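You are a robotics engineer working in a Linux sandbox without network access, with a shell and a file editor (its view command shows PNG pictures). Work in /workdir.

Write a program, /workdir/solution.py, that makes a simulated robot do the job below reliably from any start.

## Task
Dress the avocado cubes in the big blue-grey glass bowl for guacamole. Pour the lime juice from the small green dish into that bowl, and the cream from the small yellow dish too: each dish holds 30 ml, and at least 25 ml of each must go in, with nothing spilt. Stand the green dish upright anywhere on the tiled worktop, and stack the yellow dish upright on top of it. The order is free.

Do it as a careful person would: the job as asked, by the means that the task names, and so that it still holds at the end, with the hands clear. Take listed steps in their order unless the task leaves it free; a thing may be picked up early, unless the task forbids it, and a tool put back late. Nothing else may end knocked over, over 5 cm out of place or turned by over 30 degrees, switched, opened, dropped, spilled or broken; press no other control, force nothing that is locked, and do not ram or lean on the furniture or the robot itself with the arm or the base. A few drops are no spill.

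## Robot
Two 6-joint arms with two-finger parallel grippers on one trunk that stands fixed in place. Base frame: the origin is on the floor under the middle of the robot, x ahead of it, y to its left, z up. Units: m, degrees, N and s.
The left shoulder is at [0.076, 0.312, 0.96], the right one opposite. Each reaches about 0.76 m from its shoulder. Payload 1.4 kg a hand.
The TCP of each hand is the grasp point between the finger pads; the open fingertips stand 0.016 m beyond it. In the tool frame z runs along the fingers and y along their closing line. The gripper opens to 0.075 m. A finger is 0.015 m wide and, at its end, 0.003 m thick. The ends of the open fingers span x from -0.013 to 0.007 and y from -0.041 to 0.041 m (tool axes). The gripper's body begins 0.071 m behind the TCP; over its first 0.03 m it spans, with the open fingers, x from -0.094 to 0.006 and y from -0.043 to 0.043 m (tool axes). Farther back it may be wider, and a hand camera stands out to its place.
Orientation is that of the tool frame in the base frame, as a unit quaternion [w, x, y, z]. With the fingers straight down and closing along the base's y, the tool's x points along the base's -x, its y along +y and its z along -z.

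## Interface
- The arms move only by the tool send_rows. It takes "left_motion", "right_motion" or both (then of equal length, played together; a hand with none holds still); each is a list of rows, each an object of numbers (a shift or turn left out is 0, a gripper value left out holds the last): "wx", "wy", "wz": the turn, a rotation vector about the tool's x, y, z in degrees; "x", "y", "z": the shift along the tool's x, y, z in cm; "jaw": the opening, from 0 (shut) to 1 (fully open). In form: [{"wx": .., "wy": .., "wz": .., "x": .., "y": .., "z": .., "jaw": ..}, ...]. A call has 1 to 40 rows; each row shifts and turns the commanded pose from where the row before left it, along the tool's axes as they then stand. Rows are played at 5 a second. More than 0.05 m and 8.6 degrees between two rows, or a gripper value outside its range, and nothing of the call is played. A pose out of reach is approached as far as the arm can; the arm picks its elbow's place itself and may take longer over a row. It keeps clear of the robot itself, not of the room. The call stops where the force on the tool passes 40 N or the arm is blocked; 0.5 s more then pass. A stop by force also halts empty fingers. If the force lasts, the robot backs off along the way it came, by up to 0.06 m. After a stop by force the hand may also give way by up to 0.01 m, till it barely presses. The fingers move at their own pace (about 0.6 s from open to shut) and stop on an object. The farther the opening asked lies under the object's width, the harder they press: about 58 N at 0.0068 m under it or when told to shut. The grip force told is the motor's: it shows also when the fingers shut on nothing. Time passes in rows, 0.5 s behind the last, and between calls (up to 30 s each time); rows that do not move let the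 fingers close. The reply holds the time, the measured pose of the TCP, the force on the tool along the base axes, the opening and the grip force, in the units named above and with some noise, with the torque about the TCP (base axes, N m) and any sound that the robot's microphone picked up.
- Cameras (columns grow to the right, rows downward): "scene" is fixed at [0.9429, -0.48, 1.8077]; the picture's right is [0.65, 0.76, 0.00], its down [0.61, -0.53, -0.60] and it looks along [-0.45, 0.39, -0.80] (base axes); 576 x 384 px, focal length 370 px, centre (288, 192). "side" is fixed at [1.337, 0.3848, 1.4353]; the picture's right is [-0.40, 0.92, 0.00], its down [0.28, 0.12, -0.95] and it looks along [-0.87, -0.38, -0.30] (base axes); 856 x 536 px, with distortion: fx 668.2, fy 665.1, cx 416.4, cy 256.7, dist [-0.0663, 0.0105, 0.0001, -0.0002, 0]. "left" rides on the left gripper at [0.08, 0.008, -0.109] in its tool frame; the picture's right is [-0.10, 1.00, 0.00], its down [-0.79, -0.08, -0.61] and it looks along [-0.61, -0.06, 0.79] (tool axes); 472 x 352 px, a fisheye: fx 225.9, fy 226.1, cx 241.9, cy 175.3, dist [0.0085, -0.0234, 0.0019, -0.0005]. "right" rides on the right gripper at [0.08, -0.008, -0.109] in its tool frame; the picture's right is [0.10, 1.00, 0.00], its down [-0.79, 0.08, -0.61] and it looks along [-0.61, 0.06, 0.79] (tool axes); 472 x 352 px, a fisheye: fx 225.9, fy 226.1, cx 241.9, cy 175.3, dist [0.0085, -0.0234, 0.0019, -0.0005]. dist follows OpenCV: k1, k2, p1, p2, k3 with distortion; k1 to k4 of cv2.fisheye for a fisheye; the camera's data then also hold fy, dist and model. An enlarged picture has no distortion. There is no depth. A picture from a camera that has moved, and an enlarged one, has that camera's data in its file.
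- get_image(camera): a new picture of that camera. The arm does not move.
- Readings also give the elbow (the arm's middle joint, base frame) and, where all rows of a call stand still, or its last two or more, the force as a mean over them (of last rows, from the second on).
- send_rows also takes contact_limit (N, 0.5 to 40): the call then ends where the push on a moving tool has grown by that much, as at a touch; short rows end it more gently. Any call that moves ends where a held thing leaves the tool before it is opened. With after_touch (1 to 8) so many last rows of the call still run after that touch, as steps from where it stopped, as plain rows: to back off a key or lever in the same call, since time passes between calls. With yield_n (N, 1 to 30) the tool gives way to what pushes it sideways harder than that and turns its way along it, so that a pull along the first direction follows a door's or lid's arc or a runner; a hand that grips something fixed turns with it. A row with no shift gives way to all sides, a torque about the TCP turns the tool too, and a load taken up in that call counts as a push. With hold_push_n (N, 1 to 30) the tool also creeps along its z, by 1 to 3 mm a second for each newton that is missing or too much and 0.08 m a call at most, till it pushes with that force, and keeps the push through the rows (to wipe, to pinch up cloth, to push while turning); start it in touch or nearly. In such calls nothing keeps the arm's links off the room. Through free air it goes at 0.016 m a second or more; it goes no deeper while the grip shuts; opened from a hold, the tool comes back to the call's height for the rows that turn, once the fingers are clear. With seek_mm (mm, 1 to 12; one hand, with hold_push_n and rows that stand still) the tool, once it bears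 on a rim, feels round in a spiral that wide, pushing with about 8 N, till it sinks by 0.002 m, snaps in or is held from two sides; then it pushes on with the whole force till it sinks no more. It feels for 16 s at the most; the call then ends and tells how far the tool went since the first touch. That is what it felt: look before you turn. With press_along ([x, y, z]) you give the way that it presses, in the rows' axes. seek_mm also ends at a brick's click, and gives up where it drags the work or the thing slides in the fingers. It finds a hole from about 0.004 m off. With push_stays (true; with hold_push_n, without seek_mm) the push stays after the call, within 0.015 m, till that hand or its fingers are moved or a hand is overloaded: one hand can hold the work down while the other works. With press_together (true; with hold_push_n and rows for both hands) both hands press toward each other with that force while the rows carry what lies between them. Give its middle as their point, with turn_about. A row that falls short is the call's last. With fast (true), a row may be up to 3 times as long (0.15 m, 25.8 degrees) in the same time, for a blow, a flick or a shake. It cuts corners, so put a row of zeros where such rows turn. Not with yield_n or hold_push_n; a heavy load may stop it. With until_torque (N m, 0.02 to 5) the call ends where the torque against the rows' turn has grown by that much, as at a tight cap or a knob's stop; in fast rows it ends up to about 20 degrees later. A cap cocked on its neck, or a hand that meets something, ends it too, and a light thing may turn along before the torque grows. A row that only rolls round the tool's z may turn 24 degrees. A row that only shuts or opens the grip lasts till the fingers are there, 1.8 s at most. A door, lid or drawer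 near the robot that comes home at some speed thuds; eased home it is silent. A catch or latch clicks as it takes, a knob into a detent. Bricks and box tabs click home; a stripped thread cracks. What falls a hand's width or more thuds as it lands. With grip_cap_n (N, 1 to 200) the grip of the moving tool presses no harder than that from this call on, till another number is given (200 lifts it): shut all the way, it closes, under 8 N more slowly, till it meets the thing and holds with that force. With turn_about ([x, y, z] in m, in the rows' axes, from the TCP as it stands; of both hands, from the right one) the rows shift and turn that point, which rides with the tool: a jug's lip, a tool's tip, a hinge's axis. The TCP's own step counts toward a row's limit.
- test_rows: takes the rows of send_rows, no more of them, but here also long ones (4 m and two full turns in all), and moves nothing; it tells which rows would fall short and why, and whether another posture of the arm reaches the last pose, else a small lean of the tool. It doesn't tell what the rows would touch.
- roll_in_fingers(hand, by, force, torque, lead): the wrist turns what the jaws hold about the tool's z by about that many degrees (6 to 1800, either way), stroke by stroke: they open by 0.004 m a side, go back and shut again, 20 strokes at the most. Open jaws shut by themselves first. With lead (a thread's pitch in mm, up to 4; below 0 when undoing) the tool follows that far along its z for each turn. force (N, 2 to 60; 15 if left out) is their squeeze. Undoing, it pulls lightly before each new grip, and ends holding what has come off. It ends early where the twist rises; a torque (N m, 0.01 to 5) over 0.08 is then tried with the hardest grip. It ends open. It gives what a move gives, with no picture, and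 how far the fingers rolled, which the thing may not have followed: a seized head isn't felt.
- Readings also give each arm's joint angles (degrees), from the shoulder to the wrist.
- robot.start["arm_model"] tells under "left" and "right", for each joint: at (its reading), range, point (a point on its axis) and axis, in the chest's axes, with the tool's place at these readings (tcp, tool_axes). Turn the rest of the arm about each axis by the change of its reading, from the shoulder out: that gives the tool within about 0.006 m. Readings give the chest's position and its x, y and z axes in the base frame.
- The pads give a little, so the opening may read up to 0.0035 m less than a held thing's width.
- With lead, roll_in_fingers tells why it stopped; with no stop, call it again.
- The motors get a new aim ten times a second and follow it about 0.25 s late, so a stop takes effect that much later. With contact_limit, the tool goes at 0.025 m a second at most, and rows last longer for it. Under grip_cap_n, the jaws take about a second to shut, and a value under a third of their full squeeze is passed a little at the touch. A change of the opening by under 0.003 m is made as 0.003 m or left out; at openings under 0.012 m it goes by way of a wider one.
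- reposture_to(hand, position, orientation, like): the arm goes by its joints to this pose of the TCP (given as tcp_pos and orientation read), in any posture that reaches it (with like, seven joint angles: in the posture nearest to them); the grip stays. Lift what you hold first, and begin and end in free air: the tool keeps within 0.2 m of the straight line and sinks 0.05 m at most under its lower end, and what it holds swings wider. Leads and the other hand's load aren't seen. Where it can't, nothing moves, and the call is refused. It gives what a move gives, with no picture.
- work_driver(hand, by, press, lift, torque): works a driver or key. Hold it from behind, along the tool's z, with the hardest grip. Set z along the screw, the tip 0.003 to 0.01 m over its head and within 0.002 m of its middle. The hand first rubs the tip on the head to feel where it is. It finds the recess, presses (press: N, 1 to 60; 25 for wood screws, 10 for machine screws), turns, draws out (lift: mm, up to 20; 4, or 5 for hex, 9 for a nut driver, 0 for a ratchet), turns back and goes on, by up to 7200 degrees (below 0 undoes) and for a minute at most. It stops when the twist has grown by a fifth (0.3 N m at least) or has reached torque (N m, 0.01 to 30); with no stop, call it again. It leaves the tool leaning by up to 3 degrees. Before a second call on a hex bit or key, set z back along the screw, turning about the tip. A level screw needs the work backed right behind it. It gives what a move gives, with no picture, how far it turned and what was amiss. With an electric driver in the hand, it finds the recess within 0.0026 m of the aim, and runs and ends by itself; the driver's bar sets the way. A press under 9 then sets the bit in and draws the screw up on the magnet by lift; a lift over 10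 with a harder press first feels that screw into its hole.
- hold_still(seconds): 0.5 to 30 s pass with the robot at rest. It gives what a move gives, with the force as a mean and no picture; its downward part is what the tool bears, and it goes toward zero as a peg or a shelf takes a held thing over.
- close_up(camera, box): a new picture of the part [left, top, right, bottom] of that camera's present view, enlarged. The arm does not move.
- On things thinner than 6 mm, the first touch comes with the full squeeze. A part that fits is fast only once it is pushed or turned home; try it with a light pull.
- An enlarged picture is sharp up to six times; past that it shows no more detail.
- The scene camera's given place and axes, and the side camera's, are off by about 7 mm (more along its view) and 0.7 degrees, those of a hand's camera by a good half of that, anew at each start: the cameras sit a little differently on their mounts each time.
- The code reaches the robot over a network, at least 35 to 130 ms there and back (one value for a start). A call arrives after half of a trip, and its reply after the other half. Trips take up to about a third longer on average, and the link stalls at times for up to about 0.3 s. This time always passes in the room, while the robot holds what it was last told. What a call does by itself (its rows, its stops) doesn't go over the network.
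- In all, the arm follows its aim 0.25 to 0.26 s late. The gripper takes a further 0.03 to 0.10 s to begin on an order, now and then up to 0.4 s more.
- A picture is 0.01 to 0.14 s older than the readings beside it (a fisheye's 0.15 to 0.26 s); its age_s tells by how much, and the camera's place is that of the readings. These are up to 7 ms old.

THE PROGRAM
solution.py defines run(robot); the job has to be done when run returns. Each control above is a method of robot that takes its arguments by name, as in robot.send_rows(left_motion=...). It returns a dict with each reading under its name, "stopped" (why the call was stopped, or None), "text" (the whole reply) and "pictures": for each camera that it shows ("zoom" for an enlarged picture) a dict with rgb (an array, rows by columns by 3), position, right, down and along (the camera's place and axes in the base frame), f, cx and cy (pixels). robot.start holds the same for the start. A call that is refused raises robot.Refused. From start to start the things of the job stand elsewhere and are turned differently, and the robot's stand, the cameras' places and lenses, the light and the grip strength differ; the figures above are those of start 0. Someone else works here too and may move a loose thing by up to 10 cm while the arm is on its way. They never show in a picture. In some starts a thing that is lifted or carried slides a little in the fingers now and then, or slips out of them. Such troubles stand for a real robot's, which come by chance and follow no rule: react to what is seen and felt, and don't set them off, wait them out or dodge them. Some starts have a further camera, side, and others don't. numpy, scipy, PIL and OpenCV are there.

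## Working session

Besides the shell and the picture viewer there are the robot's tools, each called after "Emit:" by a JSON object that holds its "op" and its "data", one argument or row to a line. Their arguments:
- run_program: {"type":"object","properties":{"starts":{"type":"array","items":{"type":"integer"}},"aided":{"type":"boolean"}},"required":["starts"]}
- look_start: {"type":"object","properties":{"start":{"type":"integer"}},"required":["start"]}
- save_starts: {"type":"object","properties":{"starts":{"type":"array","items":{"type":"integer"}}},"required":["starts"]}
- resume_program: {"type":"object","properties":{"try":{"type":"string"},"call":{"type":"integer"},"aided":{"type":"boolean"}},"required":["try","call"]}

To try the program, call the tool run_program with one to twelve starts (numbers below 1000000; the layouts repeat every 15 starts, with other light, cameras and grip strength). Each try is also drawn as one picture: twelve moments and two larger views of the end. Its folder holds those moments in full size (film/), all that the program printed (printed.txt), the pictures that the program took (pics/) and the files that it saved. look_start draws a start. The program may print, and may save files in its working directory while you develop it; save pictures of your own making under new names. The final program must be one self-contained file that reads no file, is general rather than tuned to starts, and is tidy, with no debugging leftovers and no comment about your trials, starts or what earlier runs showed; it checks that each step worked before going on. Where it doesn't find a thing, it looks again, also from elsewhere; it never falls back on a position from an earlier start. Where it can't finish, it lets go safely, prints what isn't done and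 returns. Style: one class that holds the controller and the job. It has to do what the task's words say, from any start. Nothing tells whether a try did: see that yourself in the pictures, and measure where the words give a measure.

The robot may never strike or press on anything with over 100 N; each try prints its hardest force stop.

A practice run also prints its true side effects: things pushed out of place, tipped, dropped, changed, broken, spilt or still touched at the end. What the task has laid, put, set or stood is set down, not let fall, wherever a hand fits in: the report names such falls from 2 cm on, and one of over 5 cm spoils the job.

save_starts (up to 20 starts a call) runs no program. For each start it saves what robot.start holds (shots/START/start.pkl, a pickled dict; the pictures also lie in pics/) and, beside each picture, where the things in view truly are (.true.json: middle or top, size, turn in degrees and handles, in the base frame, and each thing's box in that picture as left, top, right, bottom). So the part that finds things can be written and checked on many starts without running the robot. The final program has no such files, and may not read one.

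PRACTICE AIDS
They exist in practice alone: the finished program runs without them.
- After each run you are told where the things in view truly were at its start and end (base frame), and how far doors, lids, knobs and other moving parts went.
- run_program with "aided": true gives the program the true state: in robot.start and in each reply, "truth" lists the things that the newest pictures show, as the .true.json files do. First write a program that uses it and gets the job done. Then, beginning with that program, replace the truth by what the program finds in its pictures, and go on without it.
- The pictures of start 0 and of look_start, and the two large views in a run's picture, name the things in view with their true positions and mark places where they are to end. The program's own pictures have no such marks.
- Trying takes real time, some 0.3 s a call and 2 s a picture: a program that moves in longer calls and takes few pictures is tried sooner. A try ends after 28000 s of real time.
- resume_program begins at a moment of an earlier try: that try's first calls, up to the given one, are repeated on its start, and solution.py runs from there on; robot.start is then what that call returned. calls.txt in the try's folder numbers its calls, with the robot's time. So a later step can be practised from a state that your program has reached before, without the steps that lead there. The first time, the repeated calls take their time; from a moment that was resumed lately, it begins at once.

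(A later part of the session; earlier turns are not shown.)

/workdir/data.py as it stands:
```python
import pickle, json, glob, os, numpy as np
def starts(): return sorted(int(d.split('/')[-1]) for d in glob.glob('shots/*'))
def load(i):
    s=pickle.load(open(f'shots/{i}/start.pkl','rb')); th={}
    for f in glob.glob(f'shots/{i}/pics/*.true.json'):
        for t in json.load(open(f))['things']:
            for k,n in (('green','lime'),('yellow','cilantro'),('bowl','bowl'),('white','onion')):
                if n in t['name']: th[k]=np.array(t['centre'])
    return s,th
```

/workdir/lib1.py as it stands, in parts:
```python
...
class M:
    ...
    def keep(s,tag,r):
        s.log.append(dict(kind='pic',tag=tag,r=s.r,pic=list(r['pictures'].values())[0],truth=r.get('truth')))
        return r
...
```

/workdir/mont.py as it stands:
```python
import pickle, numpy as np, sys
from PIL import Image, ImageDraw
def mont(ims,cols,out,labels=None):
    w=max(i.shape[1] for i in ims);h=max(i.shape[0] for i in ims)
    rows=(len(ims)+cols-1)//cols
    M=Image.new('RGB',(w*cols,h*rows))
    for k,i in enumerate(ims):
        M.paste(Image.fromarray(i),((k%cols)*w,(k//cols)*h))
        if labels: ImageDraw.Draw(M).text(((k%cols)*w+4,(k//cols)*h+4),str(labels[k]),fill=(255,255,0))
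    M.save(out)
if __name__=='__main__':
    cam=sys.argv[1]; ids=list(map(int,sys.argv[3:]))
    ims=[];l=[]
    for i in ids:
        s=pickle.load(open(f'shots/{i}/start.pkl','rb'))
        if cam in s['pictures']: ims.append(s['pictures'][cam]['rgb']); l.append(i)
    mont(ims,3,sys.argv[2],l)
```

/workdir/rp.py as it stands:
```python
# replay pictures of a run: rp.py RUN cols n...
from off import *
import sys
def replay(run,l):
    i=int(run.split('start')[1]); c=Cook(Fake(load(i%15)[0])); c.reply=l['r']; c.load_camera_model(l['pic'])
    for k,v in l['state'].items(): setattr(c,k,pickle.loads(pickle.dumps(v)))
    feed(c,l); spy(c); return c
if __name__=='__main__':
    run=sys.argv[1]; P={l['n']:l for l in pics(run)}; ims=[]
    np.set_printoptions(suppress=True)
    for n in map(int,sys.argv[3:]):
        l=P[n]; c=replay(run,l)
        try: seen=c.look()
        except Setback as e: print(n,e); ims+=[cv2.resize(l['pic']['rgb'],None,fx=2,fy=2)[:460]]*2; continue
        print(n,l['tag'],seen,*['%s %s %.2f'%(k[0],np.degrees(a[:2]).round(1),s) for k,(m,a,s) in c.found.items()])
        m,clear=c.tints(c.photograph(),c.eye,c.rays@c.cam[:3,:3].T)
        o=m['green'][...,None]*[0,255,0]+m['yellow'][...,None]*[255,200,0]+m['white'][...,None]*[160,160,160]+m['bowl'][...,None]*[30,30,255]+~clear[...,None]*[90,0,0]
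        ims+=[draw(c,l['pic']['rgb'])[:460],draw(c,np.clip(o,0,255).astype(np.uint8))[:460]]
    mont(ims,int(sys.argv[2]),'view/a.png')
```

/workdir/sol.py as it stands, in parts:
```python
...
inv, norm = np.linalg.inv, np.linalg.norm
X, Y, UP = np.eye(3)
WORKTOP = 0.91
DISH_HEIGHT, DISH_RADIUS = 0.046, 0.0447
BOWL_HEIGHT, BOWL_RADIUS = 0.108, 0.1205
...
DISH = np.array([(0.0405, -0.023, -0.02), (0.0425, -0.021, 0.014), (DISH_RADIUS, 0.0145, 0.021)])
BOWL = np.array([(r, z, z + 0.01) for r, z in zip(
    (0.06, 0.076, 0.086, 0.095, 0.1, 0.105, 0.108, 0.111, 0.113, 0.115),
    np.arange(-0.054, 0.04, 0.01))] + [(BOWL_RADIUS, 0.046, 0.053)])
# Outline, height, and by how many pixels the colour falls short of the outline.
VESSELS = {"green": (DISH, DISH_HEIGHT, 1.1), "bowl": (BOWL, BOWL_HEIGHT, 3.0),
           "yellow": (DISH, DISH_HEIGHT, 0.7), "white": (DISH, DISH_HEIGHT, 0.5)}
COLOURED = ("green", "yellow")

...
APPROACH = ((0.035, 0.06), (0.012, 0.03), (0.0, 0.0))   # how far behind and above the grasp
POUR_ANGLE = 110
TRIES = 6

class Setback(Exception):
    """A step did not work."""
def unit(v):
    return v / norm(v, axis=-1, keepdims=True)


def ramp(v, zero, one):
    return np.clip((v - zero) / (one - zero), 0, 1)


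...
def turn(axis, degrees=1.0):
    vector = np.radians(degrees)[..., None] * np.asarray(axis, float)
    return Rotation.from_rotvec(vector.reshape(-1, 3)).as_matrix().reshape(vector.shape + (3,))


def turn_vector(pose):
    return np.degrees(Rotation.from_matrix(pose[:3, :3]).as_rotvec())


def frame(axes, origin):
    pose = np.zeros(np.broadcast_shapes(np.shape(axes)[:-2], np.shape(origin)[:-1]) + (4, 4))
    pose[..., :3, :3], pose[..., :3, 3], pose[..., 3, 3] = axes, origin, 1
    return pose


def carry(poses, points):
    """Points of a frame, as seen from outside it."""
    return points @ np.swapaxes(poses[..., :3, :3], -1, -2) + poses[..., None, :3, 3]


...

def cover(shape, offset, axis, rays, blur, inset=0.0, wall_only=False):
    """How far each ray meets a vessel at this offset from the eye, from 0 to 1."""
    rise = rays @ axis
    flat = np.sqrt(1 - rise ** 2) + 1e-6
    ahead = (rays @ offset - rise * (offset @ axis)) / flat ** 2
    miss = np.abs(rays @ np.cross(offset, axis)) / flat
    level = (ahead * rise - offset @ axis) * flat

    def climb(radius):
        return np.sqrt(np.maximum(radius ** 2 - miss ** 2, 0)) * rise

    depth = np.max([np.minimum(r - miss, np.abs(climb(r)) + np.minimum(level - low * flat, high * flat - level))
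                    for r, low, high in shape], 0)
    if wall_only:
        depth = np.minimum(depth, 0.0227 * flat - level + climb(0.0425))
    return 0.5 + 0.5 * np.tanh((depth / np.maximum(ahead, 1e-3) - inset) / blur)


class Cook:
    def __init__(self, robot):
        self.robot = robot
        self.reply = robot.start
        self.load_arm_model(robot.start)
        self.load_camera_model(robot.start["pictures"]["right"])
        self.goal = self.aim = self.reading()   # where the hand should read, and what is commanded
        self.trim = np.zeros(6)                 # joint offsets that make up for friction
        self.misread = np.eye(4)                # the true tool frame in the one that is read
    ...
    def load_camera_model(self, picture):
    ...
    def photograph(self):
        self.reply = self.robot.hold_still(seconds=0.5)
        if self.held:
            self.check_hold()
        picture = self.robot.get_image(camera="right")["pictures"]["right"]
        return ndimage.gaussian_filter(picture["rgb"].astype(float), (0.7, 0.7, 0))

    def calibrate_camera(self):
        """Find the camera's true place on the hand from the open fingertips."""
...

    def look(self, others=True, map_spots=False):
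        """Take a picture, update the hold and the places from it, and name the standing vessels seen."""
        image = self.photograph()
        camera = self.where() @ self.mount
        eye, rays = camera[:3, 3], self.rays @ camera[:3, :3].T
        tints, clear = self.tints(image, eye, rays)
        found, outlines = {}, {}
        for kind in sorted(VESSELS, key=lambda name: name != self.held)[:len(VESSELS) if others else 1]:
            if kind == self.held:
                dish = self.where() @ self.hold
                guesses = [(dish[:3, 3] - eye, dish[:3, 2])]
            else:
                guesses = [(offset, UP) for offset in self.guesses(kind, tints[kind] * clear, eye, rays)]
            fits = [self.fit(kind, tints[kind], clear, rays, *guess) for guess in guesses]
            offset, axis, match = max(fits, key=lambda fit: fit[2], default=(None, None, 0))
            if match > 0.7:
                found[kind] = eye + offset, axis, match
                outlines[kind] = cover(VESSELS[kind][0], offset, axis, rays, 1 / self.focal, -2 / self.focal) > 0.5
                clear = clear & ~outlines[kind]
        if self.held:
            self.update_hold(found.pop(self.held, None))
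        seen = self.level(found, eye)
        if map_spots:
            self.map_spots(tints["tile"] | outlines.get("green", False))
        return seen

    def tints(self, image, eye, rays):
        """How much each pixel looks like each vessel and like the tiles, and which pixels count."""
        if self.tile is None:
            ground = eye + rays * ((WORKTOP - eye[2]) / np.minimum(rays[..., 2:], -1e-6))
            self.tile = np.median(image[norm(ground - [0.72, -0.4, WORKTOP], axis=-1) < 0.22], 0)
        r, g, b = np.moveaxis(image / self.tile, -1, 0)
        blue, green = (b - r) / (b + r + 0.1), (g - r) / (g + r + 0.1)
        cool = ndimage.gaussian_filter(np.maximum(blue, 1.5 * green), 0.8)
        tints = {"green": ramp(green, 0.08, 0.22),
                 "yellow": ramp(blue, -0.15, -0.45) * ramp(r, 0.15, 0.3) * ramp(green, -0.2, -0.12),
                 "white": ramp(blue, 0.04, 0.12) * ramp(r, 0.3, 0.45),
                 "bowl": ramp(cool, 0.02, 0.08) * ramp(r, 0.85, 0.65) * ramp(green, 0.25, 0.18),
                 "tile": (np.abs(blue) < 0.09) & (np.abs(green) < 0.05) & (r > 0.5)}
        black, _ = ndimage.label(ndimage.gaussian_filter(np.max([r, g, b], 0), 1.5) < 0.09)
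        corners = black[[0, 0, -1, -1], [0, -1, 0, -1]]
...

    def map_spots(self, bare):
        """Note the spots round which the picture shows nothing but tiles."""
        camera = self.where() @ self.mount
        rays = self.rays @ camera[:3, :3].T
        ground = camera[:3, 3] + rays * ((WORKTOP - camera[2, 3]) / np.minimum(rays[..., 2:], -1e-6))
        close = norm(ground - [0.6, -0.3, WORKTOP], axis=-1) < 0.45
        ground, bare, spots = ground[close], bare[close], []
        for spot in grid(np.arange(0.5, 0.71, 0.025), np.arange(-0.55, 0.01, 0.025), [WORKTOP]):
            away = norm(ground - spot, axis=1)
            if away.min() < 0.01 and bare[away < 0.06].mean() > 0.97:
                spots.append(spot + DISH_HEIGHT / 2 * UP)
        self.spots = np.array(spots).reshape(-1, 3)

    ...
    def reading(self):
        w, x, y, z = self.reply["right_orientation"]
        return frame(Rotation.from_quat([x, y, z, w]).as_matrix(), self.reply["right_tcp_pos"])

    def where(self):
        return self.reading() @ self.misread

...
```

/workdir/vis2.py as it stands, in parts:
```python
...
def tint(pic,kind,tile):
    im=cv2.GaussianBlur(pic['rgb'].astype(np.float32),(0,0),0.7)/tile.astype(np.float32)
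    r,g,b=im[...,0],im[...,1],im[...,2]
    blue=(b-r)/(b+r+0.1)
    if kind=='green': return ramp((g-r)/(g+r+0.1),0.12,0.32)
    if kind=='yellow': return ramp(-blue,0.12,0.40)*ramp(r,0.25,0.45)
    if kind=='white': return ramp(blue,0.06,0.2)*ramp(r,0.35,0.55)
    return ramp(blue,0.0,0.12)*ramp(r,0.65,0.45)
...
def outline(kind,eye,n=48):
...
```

View /workdir/view/a.png

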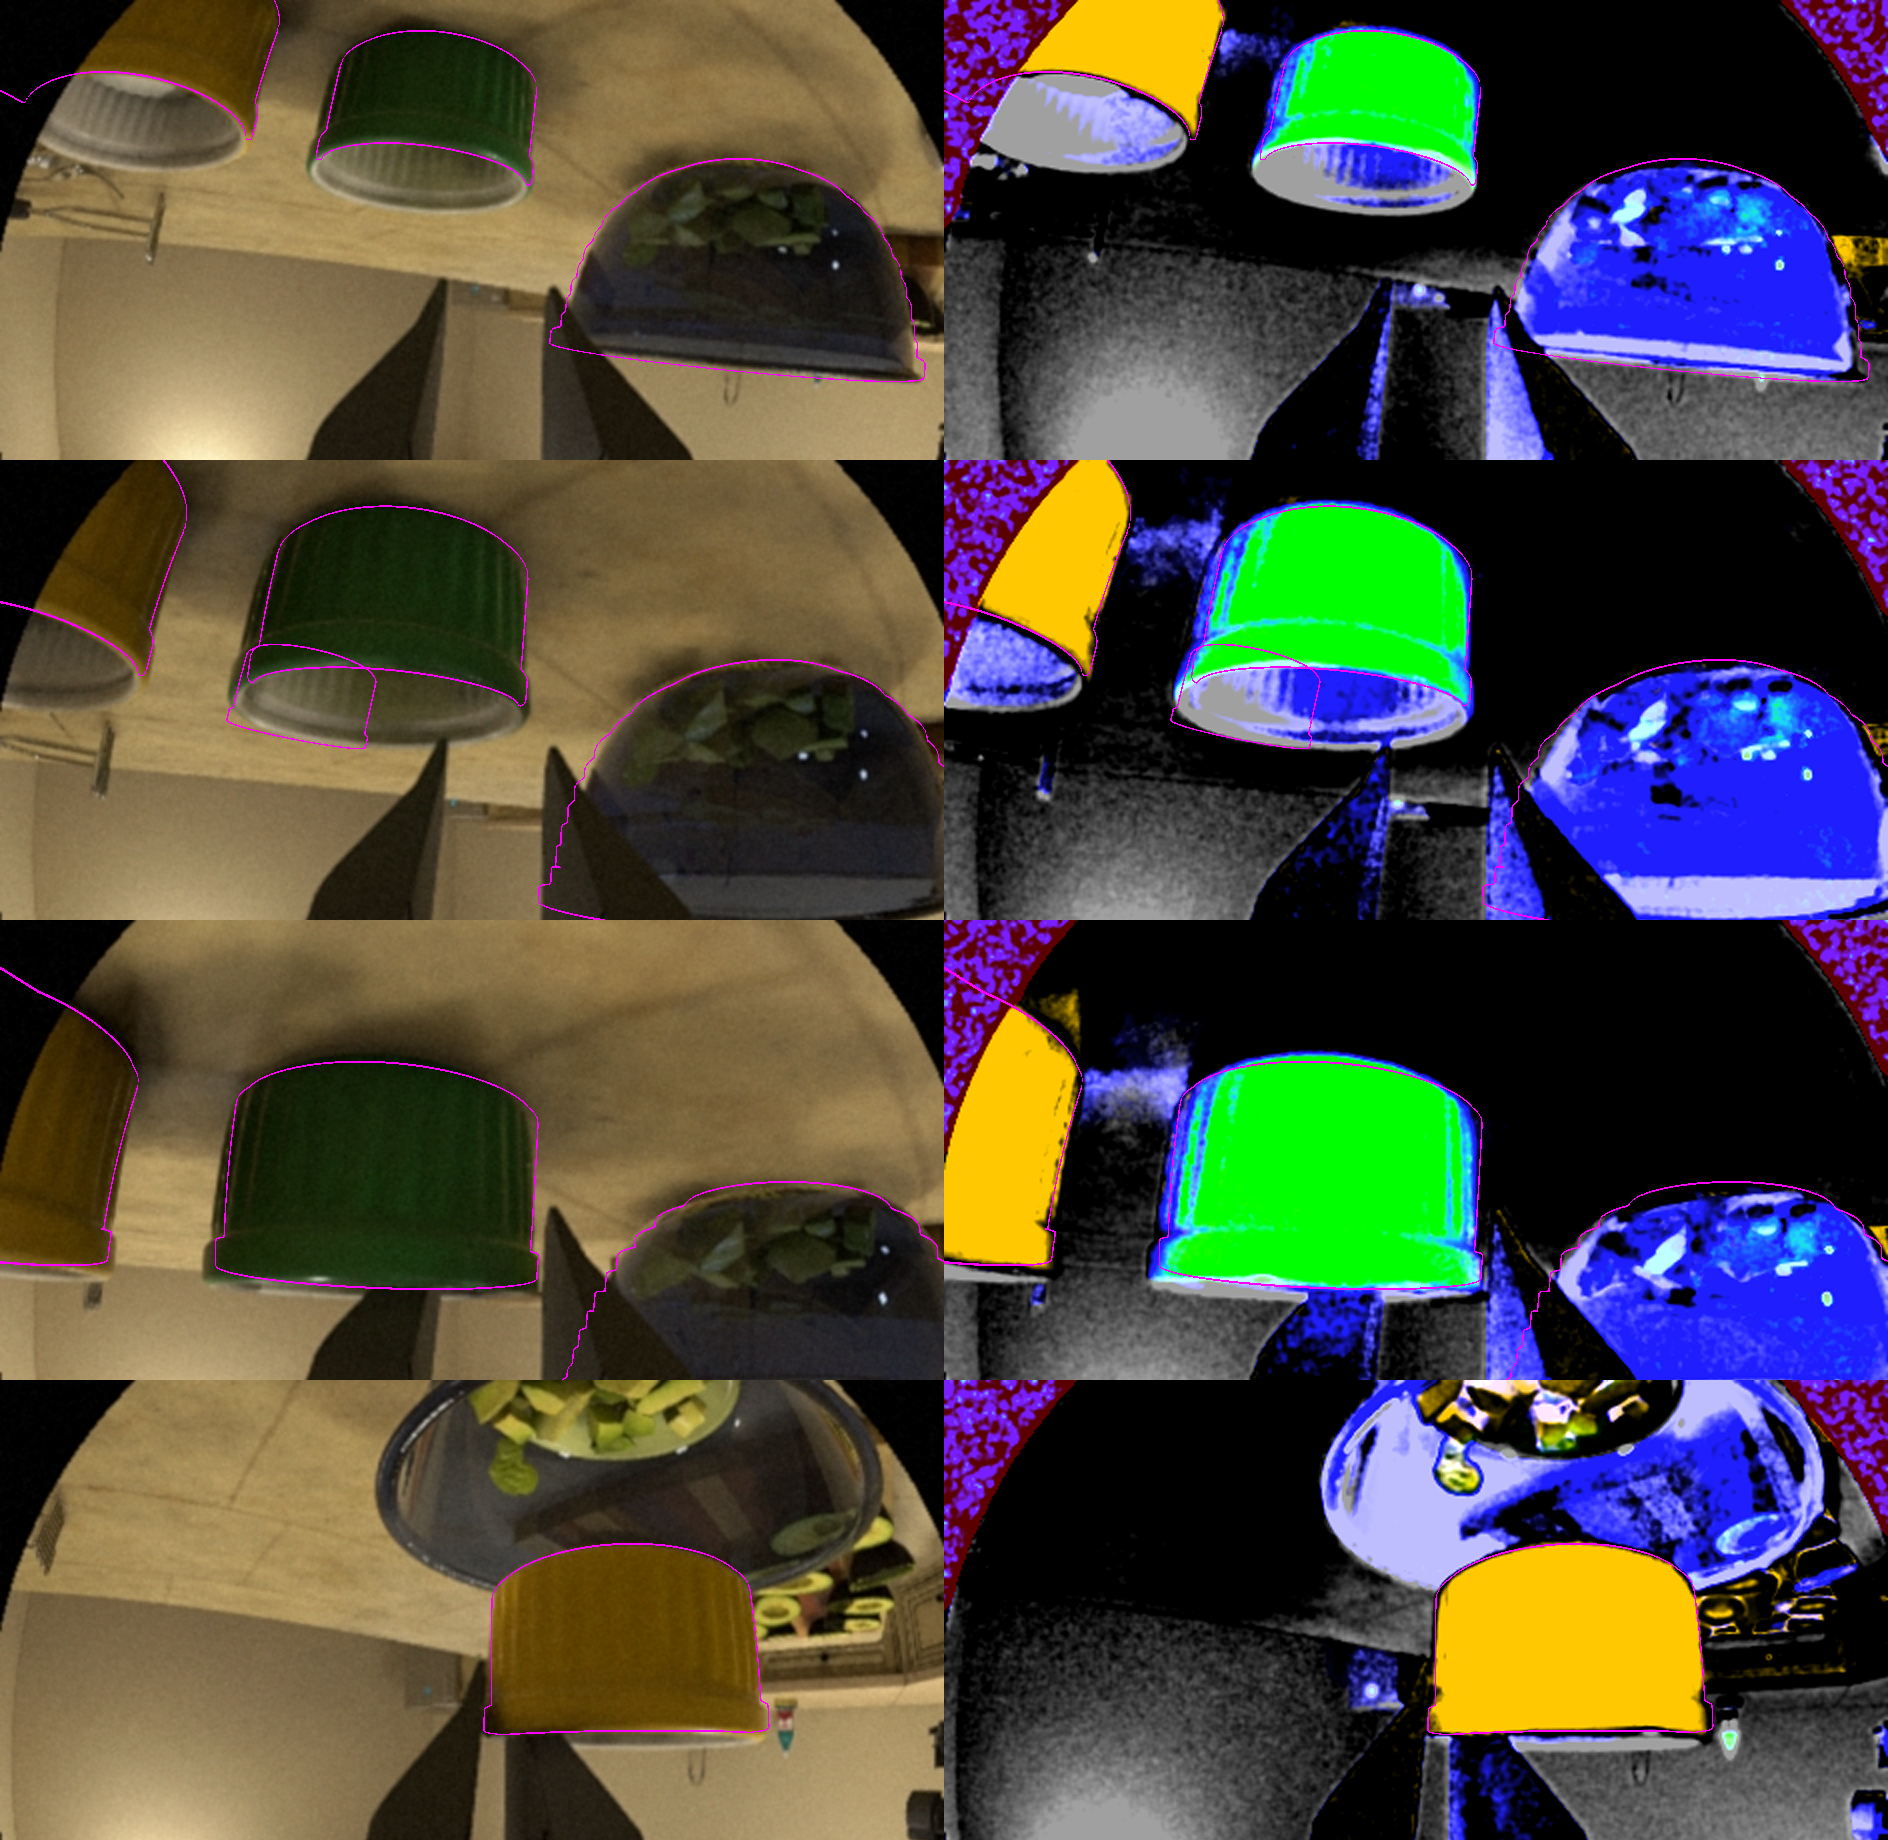

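```bash
cd /workdir && cp sol.py sol_v1.py && python - <<'EOF'
s=open('sol.py').read()
a=s.index('def cover('); b=s.index('class Cook:')
s=s[:a]+'''def inside(kind, state, rays, whole=False):
    """The angle by which each ray lies inside a vessel's outline, or that of its coloured wall.

    The state is the vessel's offset from the eye, followed by its axis.
    """
    offset, axis = state[:3], unit(state[3:])
    rise = rays @ axis
    flat = np.sqrt(1 - rise ** 2) + 1e-6
    ahead = (rays @ offset - rise * (offset @ axis)) / flat ** 2
    miss = np.abs(rays @ np.cross(offset, axis)) / flat
    level = (ahead * rise - offset @ axis) * flat

    def climb(radius):
        return np.sqrt(np.maximum(radius ** 2 - miss ** 2, 0)) * rise

    depth = np.max([np.minimum(r - miss, np.abs(climb(r)) + np.minimum(level - low * flat, high * flat - level))
                    for r, low, high in VESSELS[kind][0]], 0)
    if kind in COLOURED and not whole:
        depth = np.minimum(depth, GLAZE[1] * flat - level + climb(GLAZE[0]))
    return depth / np.maximum(ahead, 1e-3)


'''+s[b:]
s=s.replace('''# Outline, height, and by how many pixels the colour falls short of the outline.
VESSELS = {"green": (DISH, DISH_HEIGHT, 1.1), "bowl": (BOWL, BOWL_HEIGHT, 3.0),
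           "yellow": (DISH, DISH_HEIGHT, 0.7), "white": (DISH, DISH_HEIGHT, 0.5)}
''','''GLAZE = 0.0425, 0.0227                  # radius and height at which a dish's colour ends
# Outline, height, and by how many pixels the outline may be off.
VESSELS = {"green": (DISH, DISH_HEIGHT, 0.7), "bowl": (BOWL, BOWL_HEIGHT, 2.5),
           "yellow": (DISH, DISH_HEIGHT, 0.7), "white": (DISH, DISH_HEIGHT, 2.0)}
''')
a=s.index('    def look(self'); b=s.index('    def map_spots(')
s=s[:a]+'''    def look(self, others=True, map_spots=False):
        """Take a picture, update the hold and the places from it, and name the standing vessels seen."""
        image = self.photograph()
        camera = self.where() @ self.mount
        eye, rays = camera[:3, 3], self.rays @ camera[:3, :3].T
        tints, clear = self.tints(image, eye, rays)
        nearest_first = sorted(VESSELS, key=lambda name: (name != self.held, norm(self.places.get(name, 9) - eye)))
        found, bare = {}, tints["tile"]
        for kind in nearest_first[:len(VESSELS) if others else 1]:
            counted = clear if kind in COLOURED else clear & ~self.fingers()
            telling = counted & (tints["tile"] | (tints[kind] > 0.3) | (kind != "bowl"))
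            fits = [self.fit_colour(kind, guess, rays, tints[kind], telling)
                    for guess in self.guesses(kind, tints[kind] * counted, eye, rays)]
            state, match = max(fits, key=lambda fit: fit[1], default=(None, 0))
            if match > 0.7 and self.plausible(kind, state, eye, found):
                found[kind] = *self.fit_edges(kind, state, rays, image, counted), match
                hidden = inside(kind, found[kind][0], rays, whole=True) > -2 / self.focal
                clear, bare = clear & ~hidden, bare | hidden & (kind == "green")
        if self.held:
            self.update_hold(found.pop(self.held, None), eye)
        self.level(found, eye)
        if map_spots:
            self.map_spots(bare)
        return set(found)

    def tints(self, image, eye, rays):
        """How much each pixel looks like each vessel and like the tiles, and which pixels count."""
        if self.tile is None:
            ground = eye + rays * ((WORKTOP - eye[2]) / np.minimum(rays[..., 2:], -1e-6))
            self.tile = np.median(image[norm(ground - [0.72, -0.4, WORKTOP], axis=-1) < 0.22], 0)
        r, g, b = np.moveaxis(image / self.tile, -1, 0)
        blue, green = (b - r) / (b + r + 0.1), (g - r) / (g + r + 0.1)
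        cool = ndimage.gaussian_filter(np.maximum(blue, 1.5 * green), 0.8)
        tints = {"green": ramp(green, 0.08, 0.22),
                 "yellow": ramp(blue, -0.15, -0.45) * ramp(r, 0.15, 0.3) * ramp(green, -0.2, -0.12),
                 "white": ramp(blue, 0.04, 0.12) * ramp(r, 0.3, 0.45),
                 "bowl": ramp(cool, 0.02, 0.08) * ramp(r, 0.85, 0.65) * ramp(green, 0.25, 0.18),
                 "tile": (np.abs(blue) < 0.09) & (np.abs(green) < 0.05) & (r > 0.4)}
        black, _ = ndimage.label(ndimage.gaussian_filter(np.max([r, g, b], 0), 1.5) < 0.09)
        corners = black[[0, 0, -1, -1], [0, -1, 0, -1]]
        return tints, ~ndimage.binary_dilation(np.isin(black, corners[corners > 0]), iterations=3)

    def fingers(self):
        """The pixels that the fingers fill."""
        rays = self.rays @ self.mount[:3, :3].T
        _, y, z = np.moveaxis(self.mount[:3, 3] - rays * self.mount[0, 3] / np.minimum(rays[..., :1], -1e-6), -1, 0)
        out = np.abs(y) - self.reply["right_width"] / 2
        return (z < 0.028) & (out > -0.008) & (out < 0.016 - 0.45 * z)

    def guesses(self, kind, tint, eye, rays):
        """States to start a vessel's fit from: where it was last, and at the patches of its colour."""
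        if kind == self.held:
            dish = self.where() @ self.hold
            return [np.r_[dish[:3, 3] - eye, dish[:3, 2]]]
        offsets = [self.places[kind] - eye] if kind in self.places else []
        patches, _ = ndimage.label(ndimage.binary_opening((tint > 0.5) & (rays[..., 2] < -0.03), iterations=2))
        sizes = np.bincount(patches.ravel())[1:]
        for patch in [i + 1 for i in np.argsort(-sizes)[:5] if sizes[i] > 60]:
            ray = rays[patches == patch].mean(0)
            offset = ray * (WORKTOP + VESSELS[kind][1] / 2 - eye[2]) / ray[2]
            offsets.append(offset + 0.034 * (kind in COLOURED) * unit(ray * [1, 1, 0]))
        return [np.r_[offset, UP] for offset in offsets if norm(offset) < SIGHT]

    def apparent_size(self, kind, state):
        """A vessel's radius in the picture, in pixels."""
        shape, height, _ = VESSELS[kind]
        return self.focal * np.arcsin(min(np.hypot(shape[-1, 0], height / 2) / norm(state[:3]), 0.9))

    def fit(self, kind, state, rays, shares, weights, blur, stiffness):
        """Shift and tilt a vessel until it covers these shares of the rays' pixels."""
        def misfit(x):
            cover = 0.5 + 0.5 * np.tanh(inside(kind, x, rays) * self.focal / blur)
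            return np.r_[(cover - shares) * weights, (x[3:] - unit(state[3:])) * stiffness]

        return least_squares(misfit, state, method="lm", x_scale=[0.002] * 3 + [0.03] * 3,
                             max_nfev=150, xtol=1e-3, ftol=1e-4)

    def fit_colour(self, kind, state, rays, tint, counted):
        """Move a vessel onto its colour. Gives its state and how well it matches, from 0 to 1."""
        for blur in (4, 1.5):
            size = self.apparent_size(kind, state)
            stride = max(1, round(size * blur / 60))
            some = np.s_[::stride, ::stride]
            near = counted[some] & (rays[some] @ unit(state[:3]) > np.cos((1.1 * size + 3 * blur) / self.focal))
            lines, colour = rays[some][near], tint[some][near]
            if colour.sum() < 30:
                return state, 0.0
            state = self.fit(kind, state, lines, colour, stride, blur, 2 * size).x
        covered, coloured = inside(kind, state, lines) > 0, colour > 0.5
        shown = covered.sum() * (stride / size) ** 2
        return state, (covered & coloured).sum() / max((covered | coloured).sum(), 1) * min(1, (shown / 0.9) ** 0.5)

    def fit_edges(self, kind, state, rays, image, counted):
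        """Set a vessel's outline where the colour just inside it gives way to the colour just outside.

        Gives its state, and a matrix that weighs how far a change of the state is at odds with the picture.
        """
        def colour_at(band):
            band = (band & counted)[..., None].astype(float)
            amount = ndimage.gaussian_filter(band, (4, 4, 0))
            return ndimage.gaussian_filter(image * band, (4, 4, 0)) / (amount + 1e-9), amount[..., 0] > 0.01

        for _ in range(3):
            depth = inside(kind, state, rays) * self.focal
            (own, has_own), (other, has_other) = (colour_at(np.abs(depth - at) < 1.5) for at in (3, -4))
            near = counted & has_own & has_other & (np.abs(depth) < 4)
            if near.sum() < 50:
                return state, np.zeros((6, 6))
            step = (own - other)[near]
            shares = np.clip(((image - other)[near] * step).sum(1) / (norm(step, axis=1) ** 2 + 1e-9), 0, 1)
            weights = ramp(norm(step, axis=1) / norm(self.tile), 0.05, 0.4)
            fit = self.fit(kind, state, rays[near], shares, weights, 1.3, 10)
            state = np.r_[fit.x[:3], unit(fit.x[3:])]
        return state, np.linalg.qr(fit.jac[:-3], "r") * 2.5 / VESSELS[kind][2] / self.apparent_size(kind, state) ** 0.5

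    def standing_height(self, kind, state, found):
        """The height of a vessel's middle, on the worktop or on the green dish."""
        stacked = kind == "yellow" and "green" in found and norm((state - found["green"][0])[:2]) < 0.06
        return WORKTOP + VESSELS[kind][1] / 2 + DISH_HEIGHT * stacked

    def plausible(self, kind, state, eye, found):
        """Whether the vessel can stand like this, upright and clear of the others."""
        if kind == self.held:
            return True
        high = state[2] + eye[2] - WORKTOP - VESSELS[kind][1] / 2
        slack = 0.015 + 0.12 * norm(state[:3])
        crowded = any(norm((state - other[0])[:2]) < 0.085 for other in found.values())
        return (norm(state[:3]) < SIGHT and unit(state[3:])[2] > 0.96 and not (kind == "white" and crowded)
                and -slack < high < slack + DISH_HEIGHT * (kind == "yellow"))

    def update_hold(self, sighting, eye):
        if sighting is None:
            raise Setback(f"the {self.held} dish is not seen in the hand")
        pose, middle, axis = self.where(), eye + sighting[0][:3], sighting[0][3:]
        ahead = unit(np.cross(pose[:3, 1], axis))
        self.hold = inv(pose) @ frame(np.transpose([ahead, np.cross(axis, ahead), axis]), middle)

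    def level(self, found, eye):
        """Find the vessels' places, and the hand's tilt and height at which they stand upright on the worktop."""
        if not found:
            return
        wrist = carry(self.where(), self.wrist[None])[0]
        so_far = self.where() @ inv(self.reading())
        so_far = np.r_[turn_vector(so_far)[:2], wrist[2] - carry(self.reading(), self.wrist[None])[0, 2]]
        heights = [self.standing_height(kind, fit[0], found) for kind, fit in found.items()]

        def corrected(x):
            tilt = turn([x[0], x[1], 0])
            return frame(tilt, wrist - tilt @ wrist + x[2] * UP), np.c_[x[3:].reshape(-1, 2), heights]

        def misfit(x):
            change, places = corrected(x)
            odds = [firm @ (np.r_[place - eye, change[2, :3]] - state)
                    for place, (state, firm, _) in zip(carry(inv(change), places), found.values())]
            return np.r_[x[:3] / [2.5, 2.5, 0.008], (x[:3] + so_far) / [4, 4, 0.012], np.ravel(odds)]

        first = np.r_[0, 0, 0, np.ravel([(eye + fit[0][:3])[:2] for fit in found.values()])]
        change, places = corrected(least_squares(misfit, first, loss="soft_l1",
                                                 x_scale=[1, 1] + [0.003] * (len(first) - 2)).x)
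        change = change @ self.where() @ inv(self.reading())
        self.misread = inv(self.reading()) @ change @ self.reading()
        self.places.update(zip(found, places))

'''+s[b:]
s=s.replace("POUR_ANGLE = 110\n","SIGHT = 0.75                            # how far off a vessel is still recognised\nPOUR_ANGLE = 110\n")
open('sol.py','w').write(s)

open('off.py','w').write('''import sol, pickle, numpy as np, cv2, time, itertools
from sol import *
from data import load
from mont import mont
np.set_printoptions(suppress=True,linewidth=200)
def pics(run): return [l for l in pickle.load(open(f'runs/{run}/log.pkl','rb')) if l['kind']=='pic']
class Fake:
    def __init__(s,start): s.start=start
    def get_image(s,camera): return s.next
    def hold_still(s,seconds): return s.next
def feed(c,l): c.robot.next=dict(l['r'],pictures={'right':l['pic']}); c.reply=l['r']
def truth(l,i):
    th=dict(load(i if i<55 else i%15)[1])
    for t in l['truth'] or []:
        for k,n in (('green','lime'),('yellow','cilantro'),('bowl','bowl'),('white','onion')):
            if n in t['name']: th[k]=np.array(t['centre'])
    return th
def spy(c):
    lv=c.level; uh=c.update_hold; c.heldfit=None
    def level(found,eye):
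        c.found,c.eye,c.cam=dict(found),eye,c.where()@c.mount
        if c.held and c.heldfit: c.found[c.held]=c.heldfit
        return lv(found,eye)
    def upd(s,eye): c.heldfit=s; return uh(s,eye)
    c.level=level; c.update_hold=upd
def draw(c,rgb):
    im=cv2.resize(rgb,None,fx=2,fy=2,interpolation=cv2.INTER_CUBIC); D=c.rays@c.cam[:3,:3].T
    for k,f in c.found.items():
        v=cv2.resize(inside(k,f[0],D)*c.focal,None,fx=2,fy=2); im[abs(v)<0.28]=[255,0,255]
    return im
def report(c,th,seen):
    return ' '.join('%s%s a%s r%.0f %.2f |'%(k[0],((c.places[k]-th[k])*1000).round() if k in seen and k in th else '',np.degrees(f[0][3:5]).round(1),(norm(f[0][:3])-norm(th[k]-c.eye))*1000 if k in th else 0,f[2]) for k,f in c.found.items())+' mis %s %s'%(turn_vector(c.misread).round(1),(c.misread[:3,3]*1000).round())
if __name__=='__main__':
    ims=[]
    for i in [0, 3, 6, 9, 13, 18, 19, 23, 26, 28, 31, 43]:
        l=pics(f'009_start{i}')[0]; th=truth(l,i); c=Cook(Fake(load(i)[0])); feed(c,l); spy(c); c.calibrate_camera()
        t=time.time(); seen=c.look(map_spots=True); ims.append(draw(c,l['pic']['rgb'])[:340,100:])
        print(i,'%.1fs'%(time.time()-t),report(c,th,seen))
    mont(ims,2,'view/a.png')
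''')
open('rp.py','w').write('''# replay pictures of a run: rp.py RUN cols n...   (cols 0: all pictures in a chain, no drawing; n<0: no mask)
from off import *
import sys
def replay(run,l,keep=None):
    i=int(run.split('start')[1]); c=Cook(Fake(load(i%15)[0])); c.reply=l['r']; c.load_camera_model(l['pic'])
    for k,v in l['state'].items(): setattr(c,k,pickle.loads(pickle.dumps(v)))
    if keep: c.misread=keep.misread; c.places={k:v for k,v in keep.places.items() if k!=c.held}
    feed(c,l); spy(c); return c
if __name__=='__main__':
    run=sys.argv[1]; P={l['n']:l for l in pics(run)}; ims=[]; cols=int(sys.argv[2]); i=int(run.split('start')[1]); c=None
    for n in (map(int,sys.argv[3:]) if cols else [n for n in P if 'calib' not in P[n]['tag'] and n<=int(sys.argv[3])]):
        l=P[abs(n)]; c=replay(run,l,None if cols else c); t=time.time()
        try: seen=c.look()
        except Setback as e: print(n,e); ims+=[cv2.resize(l['pic']['rgb'],None,fx=2,fy=2)[:460]]*(1+(n>0)); continue
        print(n,l['tag'][:9],report(c,truth(l,i),seen))
        if not cols: continue
        ims+=[draw(c,l['pic']['rgb'])[:460]]
        if n<0: continue
        m,clear=c.tints(c.photograph(),c.eye,c.rays@c.cam[:3,:3].T)
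        o=m['green'][...,None]*[0,255,0]+m['yellow'][...,None]*[255,200,0]+m['white'][...,None]*[160,160,160]+m['bowl'][...,None]*[30,30,255]+(~clear|c.fingers())[...,None]*[90,0,0]+m['tile'][...,None]*[40,40,0]
        ims+=[draw(c,np.clip(o,0,255).astype(np.uint8))[:460]]
    if cols: mont(ims,cols,'view/a.png')
''')
EOF
time python rp.py 011_start1 0 113; python rp.py 011_start1 2 11 -24 -33 108 -53 -87 >/dev/null
```

```text
7 survey g[ 6. -2.  0.] a[2.4 1.7] r8 0.93 | b[11.  3.  0.] a[0.4 0.6] r7 0.89 | y[ 3. -1.  0.] a[ 7.5 -0.1] r13 0.94 | w a[-3.1  2.8] r0 0.81 | mis [-0.4 -0.8  0.5] [-2.  2.  1.]
11 pick y[4. 6. 0.] a[ 4.3 -2.8] r13 0.92 | g[5. 5. 0.] a[1.2 0.3] r5 0.92 | b[ 7. 10.  0.] a[ 0.3 -0.2] r10 0.96 | mis [-0.1 -1.4 -0. ] [-4.  0.  1.]
14 pick g[ 5. -1.  0.] a[-0.6  1.5] r5 0.96 | y[ 2. -0.  0.] a[ 3.1 -2.7] r8 0.96 | w a[-2.5  2.8] r0 0.77 | mis [-0.5 -0.4  0.6] [-1.  2.  0.]
17 pick g[7. 1. 0.] a[2.6 0.2] r4 0.95 | y[5. 2. 0.] a[ 5.  -2.3] r3 0.91 | b[9. 4. 0.] a[-0.4 -1.2] r9 0.95 | w a[-3.2  3.7] r0 0.93 | mis [-0.  -1.5 -0. ] [-4.  0.  2.]
20 pick y[4. 3. 0.] a[-1. -2.] r11 0.92 | g[4. 2. 0.] a[0.9 0.9] r7 0.92 | b[6. 7. 0.] a[-0.4 -1.1] r10 0.95 | mis [ 0.  -1.3 -0.1] [-4. -0.  1.]
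24 pick/home g[6. 5. 0.] a[ 1.4 -0.1] r6 0.92 | y[8. 5. 0.] a[ 2.6 -2.4] r7 0.78 | b[6. 8. 0.] a[-2.7 -2.6] r1 0.96 | mis [ 0.4 -1.8 -0.6] [-5. -2.  1.]
28 pick/home g[6. 4. 0.] a[ 0.8 -0. ] r7 0.92 | y[9. 4. 0.] a[ 0.3 -1.5] r25 0.81 | b[6. 6. 0.] a[-3.4 -2.2] r1 0.96 | mis [ 0.4 -1.7 -0.5] [-5. -2.  1.]
33 pick/home g[3. 3. 0.] a[-0.7 -0.6] r6 0.91 | y[6. 4. 0.] a[-0.9 -1.1] r4 0.85 | b[-1. -6.  0.] a[-1.2 -3.2] r-14 0.96 | mis [ 0.5 -0.7 -0.6] [-2. -2.  0.]
40 pick/home g[ 3. -0.  0.] a[0.5 0.5] r2 0.90 | y[6. 1. 0.] a[-0.3 -0.4] r5 0.89 | b[ 1. -7.  0.] a[-2.4 -4.9] r-15 0.95 | mis [ 0.6 -0.7 -0.6] [-2. -2.  1.]
43 pick/home g[ 4. -0.  0.] a[0.4 0.3] r3 0.91 | y[6. 1. 0.] a[ 0.8 -0.5] r5 0.89 | b[ 2. -8.  0.] a[-2.9 -6.6] r-22 0.96 | mis [ 0.6 -0.9 -0.7] [-3. -2.  1.]
47 pick y[4. 2. 0.] a[-0.7 -0.8] r7 0.84 | b[3. 5. 0.] a[-1.  0.] r7 0.96 | g a[ 1.8 -7.1] r3 0.96 | mis [ 0.  -0.4 -0. ] [-2.  0. -1.]
50 pour/surv b[11.  0.  0.] a[-0.2  0.5] r8 0.94 | g a[-2.2 -1.4] r1 0.94 | mis [-0.3 -0.5  0.4] [-2.  1. -1.]
53 pour b[1. 1. 0.] a[-0.5 -0.9] r1 0.86 | g a[-2.3 -3. ] r-1 0.94 | mis [-0.   0.1 -0. ] [ 1.  0. -0.]
59 pour b[8. 3. 0.] a[ 1.3 -1.4] r7 0.93 | g a[  6.5 -55.3] r6 0.96 | mis [ 0.5  0.3 -0.8] [ 1. -3. -1.]
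63 stand_on_ b[5. 2. 0.] a[0.1 1.6] r3 0.94 | g a[ 0.3 -1. ] r0 0.95 | mis [-0.6 -0.3  0.3] [-2.  1. -1.]
66 stand_on_ y[2. 3. 0.] a[2.5 3. ] r3 0.97 | w[4. 5. 0.] a[4.6 2.3] r-25 0.79 | g a[-1.4 -2. ] r-0 0.96 | mis [-1.3 -0.5  1. ] [-1.  4.  0.]
70 stand_on_ y[3. 3. 0.] a[0.8 0.7] r4 0.97 | g a[-2.7 -0. ] r3 0.95 | mis [-1.4 -0.7  1.1] [-1.  4.  1.]
81 survey y[ 6. -1.  0.] a[ 7.2 -2. ] r15 0.94 | b[10.  2.  0.] a[-0.5 -1. ] r10 0.90 | w a[-0.1 -1.8] r0 0.84 | g[6. 0. 0.] a[ 2.3 -2. ] r6 0.94 | mis [-0.6 -1.2  0.2] [-2.  1.  2.]
84 survey y[ 9. -3.  0.] a[ 4.3 -2.1] r14 0.93 | g[ 8. -2.  0.] a[ 0.4 -0.5] r7 0.94 | b[10.  1.  0.] a[-1. -0.] r10 0.93 | w a[ 1.2 -1.7] r0 0.82 | mis [-0.4 -1.3 -0.1] [-2.  0.  2.]
87 pick y[ 2. -0.  0.] a[ 3.9 -0.3] r6 0.97 | g[4. 1. 0.] a[-2.4  1.5] r-6 0.85 | w[21.  3.  0.] a[-3.2  2.2] r10 0.79 | mis [-0.2 -0.5 -0.3] [-1. -1.  0.]
91 pick/home y[4. 2. 0.] a[3.5 0.7] r3 0.97 | g[4. 6. 0.] a[-1.9  1.2] r-6 0.72 | mis [-0.4 -1.3  0.1] [-3.  0.  1.]
95 pick/home y[9. 9. 0.] a[3.2 3.5] r3 0.96 | mis [-2.2 -3.6  2.5] [-7.  7.  5.]
98 pick/home y[0. 3. 0.] a[-3.2 -1.8] r11 0.98 | g[-1. 10.  0.] a[-4.4 -2.4] r-9 0.71 | mis [-0.8 -0.2  0.6] [-1.  2. -1.]
102 pick g[-4.  8.  0.] a[-1.6  0.4] r-9 0.80 | y a[-0.5  4.3] r2 0.97 | mis [-0.7  0.7  0.5] [ 2.  1. -1.]
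105 pour/surv g[2. 2. 0.] a[ 3.2 -0.8] r2 0.94 | b[6. 2. 0.] a[ 1.3 -1.7] r10 0.94 | w a[-8.7  0.6] r0 0.83 | y a[0.2 1.1] r0 0.97 | mis [-0.5 -0.4  0.2] [-2.  1. -1.]
108 pour b[2. 6. 0.] a[0.3 0.1] r4 0.89 | y a[-1.3 -2. ] r2 0.96 | mis [-0.4 -0.4  0.1] [-1.  0.  0.]
110 pour b[2. 6. 0.] a[0.2 0.2] r5 0.89 | y a[-1.5 -2. ] r2 0.96 | mis [-0.4 -0.5  0.1] [-1.  0.  0.]
113 pour/surv g[2. 0. 0.] a[ 1.9 -0.8] r6 0.94 | b[8. 1. 0.] a[-0.1 -2.3] r17 0.95 | w a[-10.    1.4] r0 0.83 | y a[-1.4 -0.2] r2 0.97 | mis [-0.5 -0.5  0.2] [-1.  1.  0.]
real	0m41.633s
user	0m46.796s
sys	0m0.824s
```

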